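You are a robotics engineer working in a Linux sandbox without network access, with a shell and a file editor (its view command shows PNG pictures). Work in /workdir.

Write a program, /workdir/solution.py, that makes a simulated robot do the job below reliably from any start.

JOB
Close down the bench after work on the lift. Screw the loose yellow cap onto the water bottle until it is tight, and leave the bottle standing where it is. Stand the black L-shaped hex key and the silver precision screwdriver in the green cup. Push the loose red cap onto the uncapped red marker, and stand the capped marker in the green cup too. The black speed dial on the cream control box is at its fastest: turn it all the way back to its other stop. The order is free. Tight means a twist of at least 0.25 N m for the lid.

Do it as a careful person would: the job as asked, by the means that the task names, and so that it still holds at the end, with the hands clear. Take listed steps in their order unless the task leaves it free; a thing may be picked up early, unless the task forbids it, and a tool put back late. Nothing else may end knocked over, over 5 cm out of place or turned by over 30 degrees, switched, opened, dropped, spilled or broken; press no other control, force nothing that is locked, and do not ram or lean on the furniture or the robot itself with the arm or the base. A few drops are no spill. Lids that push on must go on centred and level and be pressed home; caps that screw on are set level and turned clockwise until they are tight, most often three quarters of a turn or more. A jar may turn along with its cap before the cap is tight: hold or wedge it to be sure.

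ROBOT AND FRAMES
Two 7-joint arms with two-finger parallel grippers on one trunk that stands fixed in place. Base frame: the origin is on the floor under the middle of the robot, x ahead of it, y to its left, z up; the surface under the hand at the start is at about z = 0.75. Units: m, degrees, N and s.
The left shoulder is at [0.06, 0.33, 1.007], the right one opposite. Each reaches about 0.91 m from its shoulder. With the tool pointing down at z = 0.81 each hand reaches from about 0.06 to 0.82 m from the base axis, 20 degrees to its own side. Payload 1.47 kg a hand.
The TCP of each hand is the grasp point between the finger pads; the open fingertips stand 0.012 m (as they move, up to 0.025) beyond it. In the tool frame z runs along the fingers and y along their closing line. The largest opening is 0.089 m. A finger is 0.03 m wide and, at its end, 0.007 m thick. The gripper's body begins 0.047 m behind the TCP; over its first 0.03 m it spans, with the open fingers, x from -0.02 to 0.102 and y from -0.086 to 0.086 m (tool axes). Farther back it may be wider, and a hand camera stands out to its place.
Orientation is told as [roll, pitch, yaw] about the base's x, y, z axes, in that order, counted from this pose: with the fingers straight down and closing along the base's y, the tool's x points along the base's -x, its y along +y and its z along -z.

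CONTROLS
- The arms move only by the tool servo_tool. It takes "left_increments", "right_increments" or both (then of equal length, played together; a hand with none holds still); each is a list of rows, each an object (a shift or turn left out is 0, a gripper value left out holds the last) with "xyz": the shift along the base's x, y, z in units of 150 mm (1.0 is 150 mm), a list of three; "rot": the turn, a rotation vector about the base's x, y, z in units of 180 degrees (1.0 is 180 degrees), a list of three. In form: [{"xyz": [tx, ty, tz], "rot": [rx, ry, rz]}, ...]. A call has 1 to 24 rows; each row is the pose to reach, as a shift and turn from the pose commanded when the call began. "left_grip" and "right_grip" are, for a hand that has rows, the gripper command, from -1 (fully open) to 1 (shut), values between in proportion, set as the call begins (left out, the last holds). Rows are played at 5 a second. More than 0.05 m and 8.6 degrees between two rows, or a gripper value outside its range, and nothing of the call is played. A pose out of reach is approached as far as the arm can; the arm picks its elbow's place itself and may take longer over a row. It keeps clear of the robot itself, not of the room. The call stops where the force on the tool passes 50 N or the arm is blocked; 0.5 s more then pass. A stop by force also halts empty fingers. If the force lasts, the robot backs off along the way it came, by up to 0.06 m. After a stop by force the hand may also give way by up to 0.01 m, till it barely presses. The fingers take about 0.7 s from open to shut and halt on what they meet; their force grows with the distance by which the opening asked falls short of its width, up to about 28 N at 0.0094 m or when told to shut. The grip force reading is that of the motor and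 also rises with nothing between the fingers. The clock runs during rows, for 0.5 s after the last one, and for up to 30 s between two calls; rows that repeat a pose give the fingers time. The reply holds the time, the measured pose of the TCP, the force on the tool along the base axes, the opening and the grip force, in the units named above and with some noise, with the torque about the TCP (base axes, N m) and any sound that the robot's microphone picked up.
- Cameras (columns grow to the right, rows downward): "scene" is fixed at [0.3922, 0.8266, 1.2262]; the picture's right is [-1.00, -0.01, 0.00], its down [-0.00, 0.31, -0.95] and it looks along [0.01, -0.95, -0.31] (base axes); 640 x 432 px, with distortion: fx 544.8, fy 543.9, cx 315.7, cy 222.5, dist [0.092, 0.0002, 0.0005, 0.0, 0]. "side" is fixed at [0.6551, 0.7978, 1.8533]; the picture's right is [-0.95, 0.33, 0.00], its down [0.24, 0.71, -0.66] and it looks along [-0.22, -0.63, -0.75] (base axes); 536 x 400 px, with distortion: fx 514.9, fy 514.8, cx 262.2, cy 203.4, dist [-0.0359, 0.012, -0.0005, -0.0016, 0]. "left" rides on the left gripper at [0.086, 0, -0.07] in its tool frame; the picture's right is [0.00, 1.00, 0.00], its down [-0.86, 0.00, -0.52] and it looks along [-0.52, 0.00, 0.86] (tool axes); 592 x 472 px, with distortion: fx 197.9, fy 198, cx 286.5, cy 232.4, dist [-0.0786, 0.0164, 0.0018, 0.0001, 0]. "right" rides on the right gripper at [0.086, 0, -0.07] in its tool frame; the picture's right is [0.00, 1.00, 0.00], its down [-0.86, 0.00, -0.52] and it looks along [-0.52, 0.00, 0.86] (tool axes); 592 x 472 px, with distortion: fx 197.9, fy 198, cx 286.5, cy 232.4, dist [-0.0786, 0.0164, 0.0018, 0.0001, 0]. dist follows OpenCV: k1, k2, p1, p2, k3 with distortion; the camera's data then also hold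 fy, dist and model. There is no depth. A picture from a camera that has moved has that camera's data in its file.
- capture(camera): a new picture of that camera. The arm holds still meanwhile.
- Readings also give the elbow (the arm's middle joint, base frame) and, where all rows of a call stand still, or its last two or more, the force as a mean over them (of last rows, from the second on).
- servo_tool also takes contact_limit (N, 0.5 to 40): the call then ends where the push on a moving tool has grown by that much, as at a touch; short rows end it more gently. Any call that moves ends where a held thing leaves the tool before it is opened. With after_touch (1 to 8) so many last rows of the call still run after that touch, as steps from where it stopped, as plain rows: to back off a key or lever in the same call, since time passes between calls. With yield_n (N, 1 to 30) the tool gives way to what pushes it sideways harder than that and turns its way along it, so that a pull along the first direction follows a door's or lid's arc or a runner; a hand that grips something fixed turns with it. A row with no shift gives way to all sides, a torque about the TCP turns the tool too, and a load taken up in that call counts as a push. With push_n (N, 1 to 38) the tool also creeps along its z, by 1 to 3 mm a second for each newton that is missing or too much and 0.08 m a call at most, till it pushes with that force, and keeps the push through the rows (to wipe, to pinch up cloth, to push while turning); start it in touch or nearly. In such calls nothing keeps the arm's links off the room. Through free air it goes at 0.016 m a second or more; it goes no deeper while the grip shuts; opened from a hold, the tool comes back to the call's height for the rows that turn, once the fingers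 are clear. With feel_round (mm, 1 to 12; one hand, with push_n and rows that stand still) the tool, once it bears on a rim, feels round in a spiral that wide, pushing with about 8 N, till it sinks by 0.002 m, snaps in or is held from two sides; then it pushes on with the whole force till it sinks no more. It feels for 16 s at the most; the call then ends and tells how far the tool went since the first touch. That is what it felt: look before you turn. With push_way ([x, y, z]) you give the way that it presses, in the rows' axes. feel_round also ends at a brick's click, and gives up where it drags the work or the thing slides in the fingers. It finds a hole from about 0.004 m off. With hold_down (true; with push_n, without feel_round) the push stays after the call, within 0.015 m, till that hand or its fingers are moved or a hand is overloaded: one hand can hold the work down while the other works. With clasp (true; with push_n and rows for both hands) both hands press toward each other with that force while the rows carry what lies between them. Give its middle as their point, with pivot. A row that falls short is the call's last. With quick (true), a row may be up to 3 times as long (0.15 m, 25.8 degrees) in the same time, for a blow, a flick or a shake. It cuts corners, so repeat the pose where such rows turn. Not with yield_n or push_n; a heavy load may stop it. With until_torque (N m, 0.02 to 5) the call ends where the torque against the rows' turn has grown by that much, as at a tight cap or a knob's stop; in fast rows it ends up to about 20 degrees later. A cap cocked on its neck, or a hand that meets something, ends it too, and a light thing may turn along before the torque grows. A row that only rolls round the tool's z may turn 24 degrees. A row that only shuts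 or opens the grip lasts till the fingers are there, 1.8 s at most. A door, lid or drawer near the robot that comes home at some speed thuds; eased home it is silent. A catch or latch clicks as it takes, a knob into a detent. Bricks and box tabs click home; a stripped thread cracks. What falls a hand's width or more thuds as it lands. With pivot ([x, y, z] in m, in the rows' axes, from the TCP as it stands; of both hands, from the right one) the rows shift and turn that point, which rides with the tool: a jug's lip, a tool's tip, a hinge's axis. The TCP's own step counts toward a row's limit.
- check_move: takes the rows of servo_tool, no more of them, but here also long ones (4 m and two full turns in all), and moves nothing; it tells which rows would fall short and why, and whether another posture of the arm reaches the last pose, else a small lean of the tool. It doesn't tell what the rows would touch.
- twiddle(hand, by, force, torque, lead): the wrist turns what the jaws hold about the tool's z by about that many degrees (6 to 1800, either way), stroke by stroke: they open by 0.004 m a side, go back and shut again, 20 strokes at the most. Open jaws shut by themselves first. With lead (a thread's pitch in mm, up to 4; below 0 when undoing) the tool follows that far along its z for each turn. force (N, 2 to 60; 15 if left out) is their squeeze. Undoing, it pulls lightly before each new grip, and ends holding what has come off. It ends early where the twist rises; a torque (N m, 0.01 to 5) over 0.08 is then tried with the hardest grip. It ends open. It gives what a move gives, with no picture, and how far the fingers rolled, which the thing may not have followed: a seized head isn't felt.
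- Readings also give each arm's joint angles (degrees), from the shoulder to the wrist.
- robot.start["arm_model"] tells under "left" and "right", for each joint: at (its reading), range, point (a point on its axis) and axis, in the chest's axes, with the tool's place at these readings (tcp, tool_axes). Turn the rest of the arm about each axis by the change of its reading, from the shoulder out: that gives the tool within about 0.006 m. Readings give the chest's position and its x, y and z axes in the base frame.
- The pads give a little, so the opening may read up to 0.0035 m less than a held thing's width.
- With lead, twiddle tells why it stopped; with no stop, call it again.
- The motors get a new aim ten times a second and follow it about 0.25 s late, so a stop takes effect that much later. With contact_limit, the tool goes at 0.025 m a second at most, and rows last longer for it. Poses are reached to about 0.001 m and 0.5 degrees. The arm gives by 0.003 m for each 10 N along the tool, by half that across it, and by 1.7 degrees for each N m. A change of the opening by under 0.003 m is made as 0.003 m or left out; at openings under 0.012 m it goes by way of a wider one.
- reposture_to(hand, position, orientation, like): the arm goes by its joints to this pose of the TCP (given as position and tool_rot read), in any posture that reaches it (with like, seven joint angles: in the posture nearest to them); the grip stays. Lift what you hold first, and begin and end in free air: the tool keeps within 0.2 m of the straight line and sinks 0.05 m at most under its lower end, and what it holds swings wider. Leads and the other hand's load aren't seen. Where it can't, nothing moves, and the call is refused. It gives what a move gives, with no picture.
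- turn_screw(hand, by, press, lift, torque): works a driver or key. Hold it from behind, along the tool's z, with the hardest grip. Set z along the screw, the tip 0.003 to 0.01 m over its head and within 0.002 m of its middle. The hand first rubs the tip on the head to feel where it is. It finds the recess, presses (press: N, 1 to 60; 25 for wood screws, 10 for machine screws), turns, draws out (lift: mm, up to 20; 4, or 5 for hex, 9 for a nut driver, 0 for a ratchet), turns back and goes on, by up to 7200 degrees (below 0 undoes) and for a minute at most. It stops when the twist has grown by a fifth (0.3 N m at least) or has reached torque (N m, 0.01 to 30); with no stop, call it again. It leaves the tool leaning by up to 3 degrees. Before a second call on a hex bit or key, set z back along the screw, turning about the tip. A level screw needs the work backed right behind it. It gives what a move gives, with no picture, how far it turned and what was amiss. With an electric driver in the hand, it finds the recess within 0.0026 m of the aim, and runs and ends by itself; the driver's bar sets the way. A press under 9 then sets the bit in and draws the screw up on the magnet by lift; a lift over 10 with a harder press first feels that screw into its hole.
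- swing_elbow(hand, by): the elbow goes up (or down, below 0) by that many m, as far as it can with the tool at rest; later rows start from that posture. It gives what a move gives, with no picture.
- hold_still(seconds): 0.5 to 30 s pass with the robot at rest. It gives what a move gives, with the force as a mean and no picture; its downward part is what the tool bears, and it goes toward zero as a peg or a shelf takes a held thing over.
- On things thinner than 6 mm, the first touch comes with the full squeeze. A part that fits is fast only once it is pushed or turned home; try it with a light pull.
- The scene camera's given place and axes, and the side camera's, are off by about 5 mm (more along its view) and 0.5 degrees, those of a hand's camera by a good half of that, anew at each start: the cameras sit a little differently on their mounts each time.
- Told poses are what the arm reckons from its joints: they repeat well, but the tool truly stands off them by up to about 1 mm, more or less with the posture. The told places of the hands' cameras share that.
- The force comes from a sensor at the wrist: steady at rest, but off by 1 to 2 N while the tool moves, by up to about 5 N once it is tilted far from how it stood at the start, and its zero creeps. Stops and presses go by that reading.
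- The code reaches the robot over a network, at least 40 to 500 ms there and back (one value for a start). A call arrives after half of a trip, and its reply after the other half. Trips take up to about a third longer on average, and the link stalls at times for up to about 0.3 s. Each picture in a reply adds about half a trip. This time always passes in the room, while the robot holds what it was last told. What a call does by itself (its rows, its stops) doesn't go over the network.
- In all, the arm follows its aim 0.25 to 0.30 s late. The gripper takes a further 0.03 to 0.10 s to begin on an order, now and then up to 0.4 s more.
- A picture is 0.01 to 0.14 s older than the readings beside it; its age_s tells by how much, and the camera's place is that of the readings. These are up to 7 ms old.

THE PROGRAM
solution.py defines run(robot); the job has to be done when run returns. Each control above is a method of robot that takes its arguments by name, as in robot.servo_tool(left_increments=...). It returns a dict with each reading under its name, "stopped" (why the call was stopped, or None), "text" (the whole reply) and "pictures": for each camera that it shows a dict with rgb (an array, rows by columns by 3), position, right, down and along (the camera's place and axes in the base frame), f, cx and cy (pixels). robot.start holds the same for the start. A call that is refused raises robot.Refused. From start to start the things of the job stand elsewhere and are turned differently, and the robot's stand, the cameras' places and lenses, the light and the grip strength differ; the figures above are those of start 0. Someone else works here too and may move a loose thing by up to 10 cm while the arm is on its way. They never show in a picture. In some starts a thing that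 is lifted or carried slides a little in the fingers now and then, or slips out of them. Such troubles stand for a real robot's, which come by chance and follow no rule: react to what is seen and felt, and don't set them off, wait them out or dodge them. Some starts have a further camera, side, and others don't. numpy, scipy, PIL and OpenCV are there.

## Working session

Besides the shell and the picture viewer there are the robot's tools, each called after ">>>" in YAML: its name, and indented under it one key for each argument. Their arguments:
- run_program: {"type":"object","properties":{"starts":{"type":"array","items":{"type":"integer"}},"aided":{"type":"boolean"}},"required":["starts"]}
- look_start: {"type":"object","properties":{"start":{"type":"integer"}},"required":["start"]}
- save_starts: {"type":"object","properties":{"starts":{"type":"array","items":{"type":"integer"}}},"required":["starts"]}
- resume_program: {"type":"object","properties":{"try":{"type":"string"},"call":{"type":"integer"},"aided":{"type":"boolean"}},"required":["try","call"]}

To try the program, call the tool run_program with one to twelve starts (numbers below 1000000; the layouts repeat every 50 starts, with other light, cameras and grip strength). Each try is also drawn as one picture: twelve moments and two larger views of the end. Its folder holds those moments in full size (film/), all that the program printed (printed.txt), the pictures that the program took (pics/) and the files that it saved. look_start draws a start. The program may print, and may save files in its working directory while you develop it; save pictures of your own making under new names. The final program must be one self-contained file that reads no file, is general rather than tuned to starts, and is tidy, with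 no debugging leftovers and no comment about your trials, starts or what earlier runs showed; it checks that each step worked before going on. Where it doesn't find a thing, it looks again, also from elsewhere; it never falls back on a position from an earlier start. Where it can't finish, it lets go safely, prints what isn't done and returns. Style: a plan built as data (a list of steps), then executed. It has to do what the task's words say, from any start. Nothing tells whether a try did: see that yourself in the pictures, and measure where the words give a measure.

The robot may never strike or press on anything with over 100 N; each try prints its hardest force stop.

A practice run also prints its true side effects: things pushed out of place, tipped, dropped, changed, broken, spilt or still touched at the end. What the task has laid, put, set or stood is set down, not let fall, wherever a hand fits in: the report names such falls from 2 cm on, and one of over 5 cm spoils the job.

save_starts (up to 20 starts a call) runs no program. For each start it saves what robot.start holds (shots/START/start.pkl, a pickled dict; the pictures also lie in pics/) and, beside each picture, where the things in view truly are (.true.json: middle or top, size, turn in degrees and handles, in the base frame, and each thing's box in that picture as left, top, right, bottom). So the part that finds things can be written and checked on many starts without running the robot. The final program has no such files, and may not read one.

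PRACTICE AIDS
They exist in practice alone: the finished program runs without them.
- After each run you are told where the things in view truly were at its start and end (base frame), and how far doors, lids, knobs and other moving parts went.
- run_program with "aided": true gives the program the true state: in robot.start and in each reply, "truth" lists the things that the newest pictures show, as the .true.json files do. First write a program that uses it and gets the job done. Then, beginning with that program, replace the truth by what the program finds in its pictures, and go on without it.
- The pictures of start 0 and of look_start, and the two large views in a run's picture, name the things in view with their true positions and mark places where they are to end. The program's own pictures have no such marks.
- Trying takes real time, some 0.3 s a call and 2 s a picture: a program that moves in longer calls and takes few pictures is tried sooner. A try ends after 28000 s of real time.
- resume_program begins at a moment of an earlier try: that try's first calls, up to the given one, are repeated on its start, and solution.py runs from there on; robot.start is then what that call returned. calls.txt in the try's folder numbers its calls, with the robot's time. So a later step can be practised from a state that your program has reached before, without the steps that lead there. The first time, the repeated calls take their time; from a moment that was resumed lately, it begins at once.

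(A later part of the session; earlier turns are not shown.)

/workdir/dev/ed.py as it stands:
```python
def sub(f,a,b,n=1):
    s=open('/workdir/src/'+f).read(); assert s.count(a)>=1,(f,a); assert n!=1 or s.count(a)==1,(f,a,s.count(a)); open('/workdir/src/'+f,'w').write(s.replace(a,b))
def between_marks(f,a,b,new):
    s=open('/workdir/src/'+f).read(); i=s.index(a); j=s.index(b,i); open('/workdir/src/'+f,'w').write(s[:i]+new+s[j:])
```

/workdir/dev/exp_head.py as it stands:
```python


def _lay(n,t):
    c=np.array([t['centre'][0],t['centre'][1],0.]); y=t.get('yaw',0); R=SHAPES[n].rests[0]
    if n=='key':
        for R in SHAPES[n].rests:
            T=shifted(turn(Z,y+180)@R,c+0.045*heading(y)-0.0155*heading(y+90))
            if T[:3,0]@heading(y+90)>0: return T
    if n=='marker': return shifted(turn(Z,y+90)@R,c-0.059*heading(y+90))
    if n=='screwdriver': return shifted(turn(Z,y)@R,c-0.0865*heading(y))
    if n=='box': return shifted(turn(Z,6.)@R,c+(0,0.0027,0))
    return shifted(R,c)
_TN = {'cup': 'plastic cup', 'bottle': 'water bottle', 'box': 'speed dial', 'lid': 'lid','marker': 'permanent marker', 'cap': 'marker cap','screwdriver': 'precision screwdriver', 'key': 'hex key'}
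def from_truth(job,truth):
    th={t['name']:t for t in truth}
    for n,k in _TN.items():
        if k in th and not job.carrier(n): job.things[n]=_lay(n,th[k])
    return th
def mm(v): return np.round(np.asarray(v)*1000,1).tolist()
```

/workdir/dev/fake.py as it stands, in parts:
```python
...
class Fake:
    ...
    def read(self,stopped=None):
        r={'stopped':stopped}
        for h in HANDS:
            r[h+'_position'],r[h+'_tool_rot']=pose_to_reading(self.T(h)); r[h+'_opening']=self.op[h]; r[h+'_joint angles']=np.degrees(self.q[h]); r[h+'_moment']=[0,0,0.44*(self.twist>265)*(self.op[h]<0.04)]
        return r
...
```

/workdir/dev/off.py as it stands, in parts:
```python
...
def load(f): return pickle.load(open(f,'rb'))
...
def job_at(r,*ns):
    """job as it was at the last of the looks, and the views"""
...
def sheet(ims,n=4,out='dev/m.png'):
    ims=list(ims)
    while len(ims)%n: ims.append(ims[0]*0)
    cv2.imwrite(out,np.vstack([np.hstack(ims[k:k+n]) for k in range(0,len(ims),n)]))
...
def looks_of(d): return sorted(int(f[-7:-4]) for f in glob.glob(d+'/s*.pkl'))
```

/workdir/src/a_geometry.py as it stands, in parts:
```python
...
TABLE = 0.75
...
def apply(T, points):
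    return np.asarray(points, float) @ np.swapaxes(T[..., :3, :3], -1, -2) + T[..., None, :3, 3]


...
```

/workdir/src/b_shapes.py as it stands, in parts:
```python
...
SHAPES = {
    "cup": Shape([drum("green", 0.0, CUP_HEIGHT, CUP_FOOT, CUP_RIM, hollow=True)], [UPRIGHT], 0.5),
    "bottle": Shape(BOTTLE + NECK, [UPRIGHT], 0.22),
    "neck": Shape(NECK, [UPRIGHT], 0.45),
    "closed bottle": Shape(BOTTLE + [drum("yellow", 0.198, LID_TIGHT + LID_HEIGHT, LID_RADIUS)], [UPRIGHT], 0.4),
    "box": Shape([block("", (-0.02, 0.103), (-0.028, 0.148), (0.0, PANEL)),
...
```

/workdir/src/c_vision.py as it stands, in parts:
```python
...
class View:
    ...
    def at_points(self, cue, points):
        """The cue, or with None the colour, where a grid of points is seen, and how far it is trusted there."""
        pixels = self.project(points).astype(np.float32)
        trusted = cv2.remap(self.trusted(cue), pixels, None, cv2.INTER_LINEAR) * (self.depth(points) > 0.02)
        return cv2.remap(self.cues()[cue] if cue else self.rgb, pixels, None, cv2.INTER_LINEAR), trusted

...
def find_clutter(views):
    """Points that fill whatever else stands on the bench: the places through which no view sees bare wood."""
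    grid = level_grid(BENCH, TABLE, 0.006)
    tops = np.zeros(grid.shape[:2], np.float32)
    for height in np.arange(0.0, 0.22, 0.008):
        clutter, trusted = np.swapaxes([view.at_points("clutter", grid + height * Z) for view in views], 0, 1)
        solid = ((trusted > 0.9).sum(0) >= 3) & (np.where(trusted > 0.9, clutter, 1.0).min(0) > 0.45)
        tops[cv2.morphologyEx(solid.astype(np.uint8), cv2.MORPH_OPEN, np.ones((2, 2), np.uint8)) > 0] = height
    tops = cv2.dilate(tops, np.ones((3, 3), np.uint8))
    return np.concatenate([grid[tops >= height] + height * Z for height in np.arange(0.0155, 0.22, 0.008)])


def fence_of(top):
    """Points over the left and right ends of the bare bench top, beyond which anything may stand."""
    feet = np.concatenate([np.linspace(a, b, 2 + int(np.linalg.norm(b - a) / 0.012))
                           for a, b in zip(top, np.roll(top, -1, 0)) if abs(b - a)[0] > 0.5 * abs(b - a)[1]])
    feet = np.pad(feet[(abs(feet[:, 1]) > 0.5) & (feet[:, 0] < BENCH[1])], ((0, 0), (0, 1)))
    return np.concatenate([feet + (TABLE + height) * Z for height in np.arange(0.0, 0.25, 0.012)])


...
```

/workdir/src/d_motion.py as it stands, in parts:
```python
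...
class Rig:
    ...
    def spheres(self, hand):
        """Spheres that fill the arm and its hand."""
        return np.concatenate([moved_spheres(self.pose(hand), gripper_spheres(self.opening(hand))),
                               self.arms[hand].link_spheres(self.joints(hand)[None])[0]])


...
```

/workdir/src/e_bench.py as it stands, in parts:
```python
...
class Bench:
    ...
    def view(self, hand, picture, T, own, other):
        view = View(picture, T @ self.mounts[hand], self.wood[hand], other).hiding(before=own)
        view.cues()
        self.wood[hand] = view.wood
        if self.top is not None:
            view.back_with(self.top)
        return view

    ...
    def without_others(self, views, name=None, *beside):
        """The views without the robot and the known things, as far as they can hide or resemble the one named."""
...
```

```bash
cd /workdir; cat > dev/t1.py <<'E'
exec(open('dev/off.py').read())
ims=[]
for r in ('022_start2','022_start5','022_start9'):
    ns=[n for n in looks_of('runs/'+r) if n not in (0,900)]
    job,views=job_at(r,0,900,*ns[:4]); j2,_=job_at(r,ns[5]); job.things=j2.things; job.top=j2.top; job.mounts=j2.mounts
    views=[job.view(*load(f'runs/{r}/s%03d.pkl'%n)['stance']) for n in [0,900]+ns[:4]]
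    views=job.without_others(views); c=find_clutter(views)
    im=np.zeros((640,400,3),np.uint8)
    def px(p): return (int((p[0]-0.15)*500),int((0.64-p[1])*500))
    for p in c[np.argsort(c[:,2])]: cv2.circle(im,px(p),2,(0,int(min(255,80+(p[2]-TABLE)*1500)),255*int(p[2]<TABLE+0.01)),-1)
    for n,T in job.things.items():
        for p in apply(T,SHAPES[n].spheres[:,:3]): cv2.circle(im,px(p),1,(255,120,0),-1)
    cv2.polylines(im,[np.array([px(p) for p in job.top])],True,(200,200,200))
    ims.append(im)
sheet(ims,3)
E
python - <<'E'
exec(open('/workdir/dev/ed.py').read())
f='c_vision.py'
between_marks(f,'    tops = np.zeros(grid.shape[:2], np.float32)','def fence_of','''    tops = np.full(grid.shape[:2], -1.0, np.float32)
    for height in np.arange(0.004, 0.22, 0.008):
        clutter, trusted = np.swapaxes([view.at_points("clutter", grid + height * Z) for view in views], 0, 1)
        solid = ((trusted > 0.9).sum(0) >= 3) & (np.where(trusted > 0.9, clutter, 1.0).min(0) > 0.45)
        tops[cv2.morphologyEx(solid.astype(np.uint8), cv2.MORPH_OPEN, np.ones((2, 2), np.uint8)) > 0] = height
    tops = cv2.dilate(tops, np.ones((3, 3), np.uint8))
    return np.concatenate([grid[tops >= height] + height * Z for height in np.arange(0.0035, 0.22, 0.008)])


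''')
E
python dev/t1.py
```

```text
(no output)
```

View /workdir/dev/m.png

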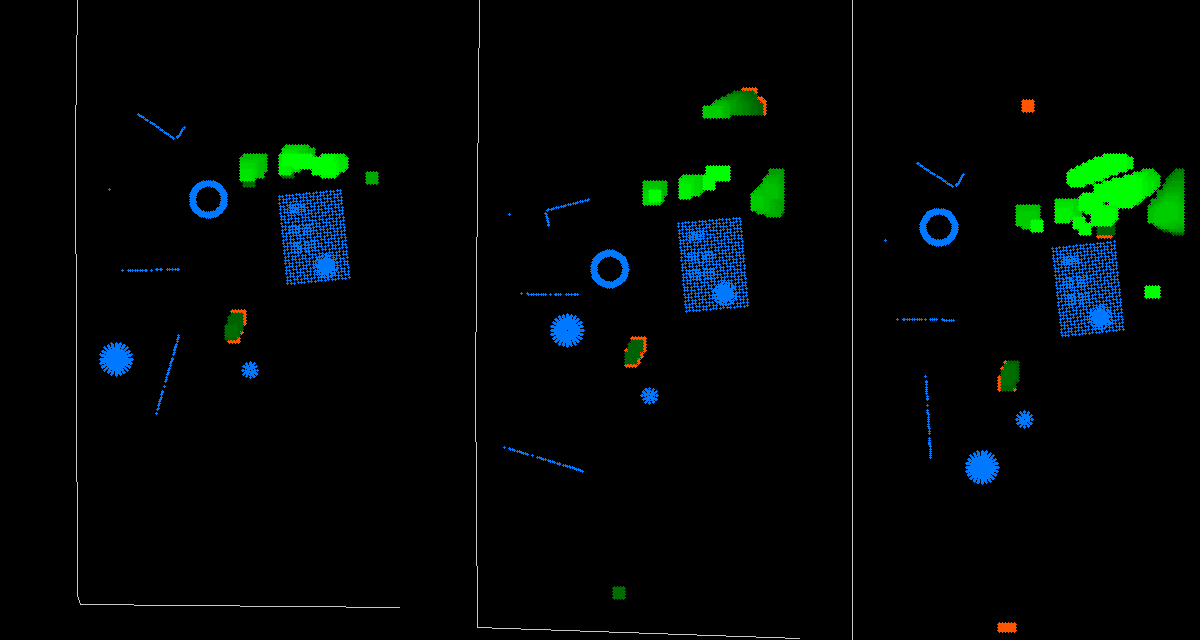

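```bash
cd /workdir && wc -l src/* && cat build.sh && cat src/f_handling.py
```

```text
   218 src/a_geometry.py
   104 src/b_shapes.py
   498 src/c_vision.py
   232 src/d_motion.py
   293 src/e_bench.py
   194 src/f_handling.py
   624 src/g_job.py
  2163 total
#!/bin/bash
# build.sh [dev]
cd /workdir; cat src/[a-z]_*.py > solution.py; [ "$1" = dev ] && cat dev/debug.py >> solution.py; python -c "import ast;ast.parse(open('solution.py').read())"


# ---------------------------------------------------------------- picking up and setting down

@dataclass
class Hold:
    """How a lying thing may be taken: the least, best and most of each measure."""
    along: tuple            # the place on its axis
    lean: tuple             # the fingers' lean toward its free end, degrees
    free_end: float         # 1 or -1: the way along its axis to the end that sticks out of the hand
    roll: float = 12.0


HOLDS = {
    "key": [Hold((0.077, 0.084, 0.087), (36.0, 47.0, 56.0), -1.0, roll=0.0),
            Hold((0.011, 0.012, 0.015), (36.0, 45.0, 52.0), 1.0, roll=0.0)],
    "screwdriver": [Hold((0.095, 0.109, 0.115), (15.0, 38.0, 50.0), -1.0)],
    "marker": [Hold((0.012, 0.036, 0.052), (-15.0, 10.0, 45.0), 1.0)],
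    "capped marker": [Hold((0.008, 0.015, 0.024), (20.0, 42.0, 55.0), 1.0),
                      Hold((0.111, 0.12, 0.127), (20.0, 42.0, 55.0), -1.0)],
    "cap": [Hold((0.03, 0.037, 0.042), (15.0, 35.0, 55.0), -1.0)],
    "lid": [Hold((0.013, 0.014, 0.015), (50.0, 55.0, 58.0), -1.0, roll=0.0)],
}
UPRIGHT_HOLDS = {"lid": (0.0055, 50.0), "cap": (0.023, 25.0)}       # the fingertips' height, the most lean
PLAY = 0.016                                                        # by which the fingers open wider than a thing
HOLLOW = 0.2                                                        # the least hollowness of an open end


def centred(grip):
    """The grip after the pads have brought the thing's axis into the plane between them."""
    axis, point = grip[:3, 2], at(grip, (0, 0, max(0.0, -grip[:3, 3] @ grip[:3, 2])))
    hinge = unit(np.cross(axis, axis * (1, 0, 1)) + 1e-12)
    return shifted(turned(grip, point, hinge, np.degrees(abs(np.arcsin(axis[1])))), -point[1] * Y)


def awkwardness(T):
    """How far a tool pose is from pointing down with its fingers side by side."""
    return T[2, 2] + 2 * abs(T[2, 1])


class Handler(Bench):
    """Takes things from the bench and sets them down on it."""

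    def grasps(self, name, T, anyhow=False, count=500):
        """Tool poses that take the resting thing, and how well each agrees with its hold."""
        random = self.random
        if not SHAPES[name].has_heading(T):
            height, most = UPRIGHT_HOLDS[name]
            lean = random.uniform(-25, most, count) * (random.random(count) < 0.6)
            if T[2, 2] < 0:
                lean, height = random.uniform(50, 58, count), height - 0.003
            poses = straddle(T[:3, 3], random.uniform(-180, 180, count), lean, 0.0, WIDTHS[name], TABLE + height)
            return poses, -0.05 * abs(lean)
        holds, length = HOLDS[name], np.ptp(SHAPES[name].outline[:, 2])
        if anyhow and length > 0.04:
            along = (0.012, 0.5 * length, min(length - 0.008, 0.11))
            lean = (22.0, 38.0, 52.0) if name == "key" else (0.0, 0.0, 52.0)
            holds = [Hold(along, lean, end, holds[0].roll) for end in (1.0, -1.0)]
        poses, merits = [], []
        for rank, hold in enumerate(holds):
            along, lean = random.triangular(*hold.along, count), random.uniform(hold.lean[0], hold.lean[2], count)
            roll = hold.roll * random.uniform(-1, 1, count) * (random.random(count) < 0.5)
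            poses.append(straddle(T[:3, 3] + along[:, None] * T[:3, 2], bearing(hold.free_end * T[:3, 2]), lean, roll,
                                  WIDTHS[name] + PLAY, TABLE + (0.0018 if name == "key" else 0.003)))
            merits.append(-25 * abs(along - hold.along[1]) - 0.02 * abs(lean - hold.lean[1]) - 0.06 * abs(roll)
                          - 0.5 * rank)
        return np.concatenate(poses), np.concatenate(merits)

    def choose_grasps(self, name, hands, suits, anyhow):
        """Hands and grasps, the best first; suits tells how well a hand and grip serve what comes next."""
        T, choices = self.locate(name), []
        poses, merits = self.grasps(name, T, anyhow)
        for hand in hands:
            space = self.space(hand, [name, OTHER[hand]], WIDTHS[name] + PLAY)
            total = merits + space.merits(poses)
            best = best_first(total, 40)
            for k in best[np.isfinite(space.merits(shifted(poses[best], HOVER * Z)))][::3]:
                later = suits(hand, np.linalg.inv(poses[k]) @ T) if suits else 0.0
                choices.append((total[k] + later, hand, poses[k]))
        return [choice[1:] for choice in sorted(choices, key=lambda choice: -choice[0]) if np.isfinite(choice[0])]

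    def hover_over(self, name, choices):
        """Takes a hand over the thing for one of the grasps; gives the hand and its grip, or None."""
        for hand in dict.fromkeys(hand for hand, _ in choices):
            self.make_way(OTHER[hand], self.things[name][:3, 3])
            grasps = np.array([grasp for h, grasp in choices if h == hand][:5])
            k = self.go(hand, shifted(grasps, HOVER * Z), WIDTHS[name] + PLAY, lambda k: grasps[k][None])
            if k is not None:
                return hand, np.linalg.inv(grasps[k]) @ self.things[name]
        return None

    def close_in(self, hand, name, grip):
        """Lowers the open fingers round the thing, looking on the way; False if it is no longer there."""
        for height in (0.024, 0.0):
            last, views = self.things[name], [self.look(hand)]
            self.notice_changes(views, name)
            T = self.refit(name, views)
            if T is None or apart(name, last, T) > 0.015:
                return False
            grasp = T @ np.linalg.inv(grip)
            if self.space(hand, [name]).hand_gaps(grasp) < 0.001:
                return False
            self.line(hand, shifted(grasp, (self.rig.pose(hand) - grasp)[2, 3] * Z))
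            self.line(hand, shifted(grasp, height * Z), step=0.005 if height else 0.003, contact_limit=4.0)
            if self.rig.pose(hand)[2, 3] > grasp[2, 3] + height + 0.003:
                return False
        return True

    def grip(self, hand, name):
        """Shuts the fingers on the thing between them; opens them again and gives False if they miss it."""
        if name == "key":
            self.fingers(hand, 0.013)
            self.press(hand, -Z, 3.0, rows=8)
        self.fingers(hand, 0.0)
        if abs(self.rig.opening(hand) - WIDTHS[name]) > min(0.004, 0.4 * WIDTHS[name]):
            self.fingers(hand, WIDTHS[name] + PLAY)
            return False
        self.held[hand] = name, centred(np.linalg.inv(self.rig.pose(hand)) @ self.things.pop(name))
        return True

    def find_mouth(self, name, hands):
        """Looks at the ends of a fallen lid or cap, so that its pose has the open end at the origin."""
        shape, hollows = SHAPES[name], {}
        length, lies = shape.outline[:, 2].max(), shape.has_heading(self.locate(name))
        for height, way in ((0.0, -1.0), (length, 1.0)):
            end, outward = at(self.locate(name), height * Z), way * self.things[name][:3, 2]
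            wanted = -unit(outward + 0.6 * Z)
            for hand in sorted(hands, key=lambda hand: -SIDE[hand] * end[1]) if outward[2] > -0.9 else []:
                self.make_way(OTHER[hand], end)
                view = self.watch(hand, end, (-20, 55), (0.06, 0.14), lambda sights: 12 * sights @ wanted)
                if view:
                    if self.refit(name, [view]) is not None and unit(view.camera[:3, 3] - end) @ outward > 0.4:
                        hollows[way] = hollowness(view, self.things[name], height, WIDTHS[name] / 2)
                    break
        if not hollows or lies != shape.has_heading(self.locate(name)):
            raise Trouble(f"could not look at the ends of the {name}")
        if hollows.get(1.0, HOLLOW) > hollows.get(-1.0, HOLLOW):
            self.things[name] = end_for_end(shape, self.things[name])

    def take(self, name, hands, suits=None, anyhow=False):
        """Picks a thing up, first setting it right way up or in a better place if need be; gives the hand."""
        free, moves = [hand for hand in HANDS if hand not in self.held], 0
        for _ in range(7):
            upset = name in self.fallen or SHAPES[name].has_heading(self.locate(name))
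            if upset and name in UPRIGHT_HOLDS and not anyhow:
                self.find_mouth(name, free)
                upward = self.things[name][2, 2]
                if upward < (0.5 if name == "lid" else -0.5):
                    self.set_down(self.take(name, free, anyhow=True), SHAPES[name].rests[int(upward < -0.5)])
                    continue
            reached = self.hover_over(name, self.choose_grasps(name, hands, suits, anyhow))
            if reached is None and (anyhow or moves == 2):
                break
            if reached is None:
                moves += 1
                self.set_down(self.take(name, free, anyhow=True))
                continue
            hand, grip = reached
            taken = self.close_in(hand, name, grip) and self.grip(hand, name)
            self.shift(hand, HOVER * Z, step=0.02)
            if taken:
                return hand
        raise Trouble(f"found no way to pick up the {name}")

    def set_down(self, hand, rest=None):
        """Lays the load on a free place in front of the robot from where it is easy to take again."""
        name, grip = self.held[hand]
        shape, count = SHAPES[name], 600
        spins = turn(Z, np.arange(0, 360, 5.0) if shape.round else [0.0])
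        rests = [T for rest in (shape.rests if rest is None else [rest]) for T in rest @ spins]
        rest = min(rests, key=lambda rest: awkwardness(rest @ np.linalg.inv(grip)))
        rest = shifted(rest, -at(rest, shape.middle) * (1, 1, 0))
        spots = self.random.uniform((0.42, -0.35, 0.0), (0.62, 0.35, 0.0), (count, 3))
        moves = pose(spots) @ turn(Z, self.random.uniform(-180, 180, count))
        goals = moves @ rest @ np.linalg.inv(grip)
        space = self.space(hand, [OTHER[hand]], WIDTHS[name] + PLAY)
        room = space.tree.query(apply(moves @ rest, shape.outline[::6]) + 0.02 * Z)[0].min(-1)
        merits = space.merits(goals) + 40 * np.minimum(room, 0.11) - 4 * ~lies_within(self.top, spots, 0.14)
        again, liking = self.grasps(name, rest, count=40)
        best = best_first(merits, 120)
        merits[best] += np.max([self.space(h, [name, OTHER[h]], WIDTHS[name] + PLAY, loaded=False).merits(
            moves[best] @ again[liking.argmax()]) for h in HANDS] + [np.full(len(best), -3.0)], 0)
        best = best[best_first(merits[best], 6)]
        if len(best):
            self.make_way(OTHER[hand], goals[best[0], :3, 3])
        k = self.go(hand, shifted(goals[best], 0.04 * Z), onward=lambda k: goals[best[k]][None])
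        if k is None:
            raise Trouble(f"found no place to set down the {name}")
        self.notice_changes([self.look(hand)])
        self.line(hand, shifted(goals[best[k]], -0.004 * Z), step=0.003, contact_limit=3.0)
        self.things[name] = moves[best[k]] @ rest
        self.release(hand, PLAY)
        self.shift(hand, HOVER * Z, step=0.02)
        self.refit(name, [self.look(hand)])
```

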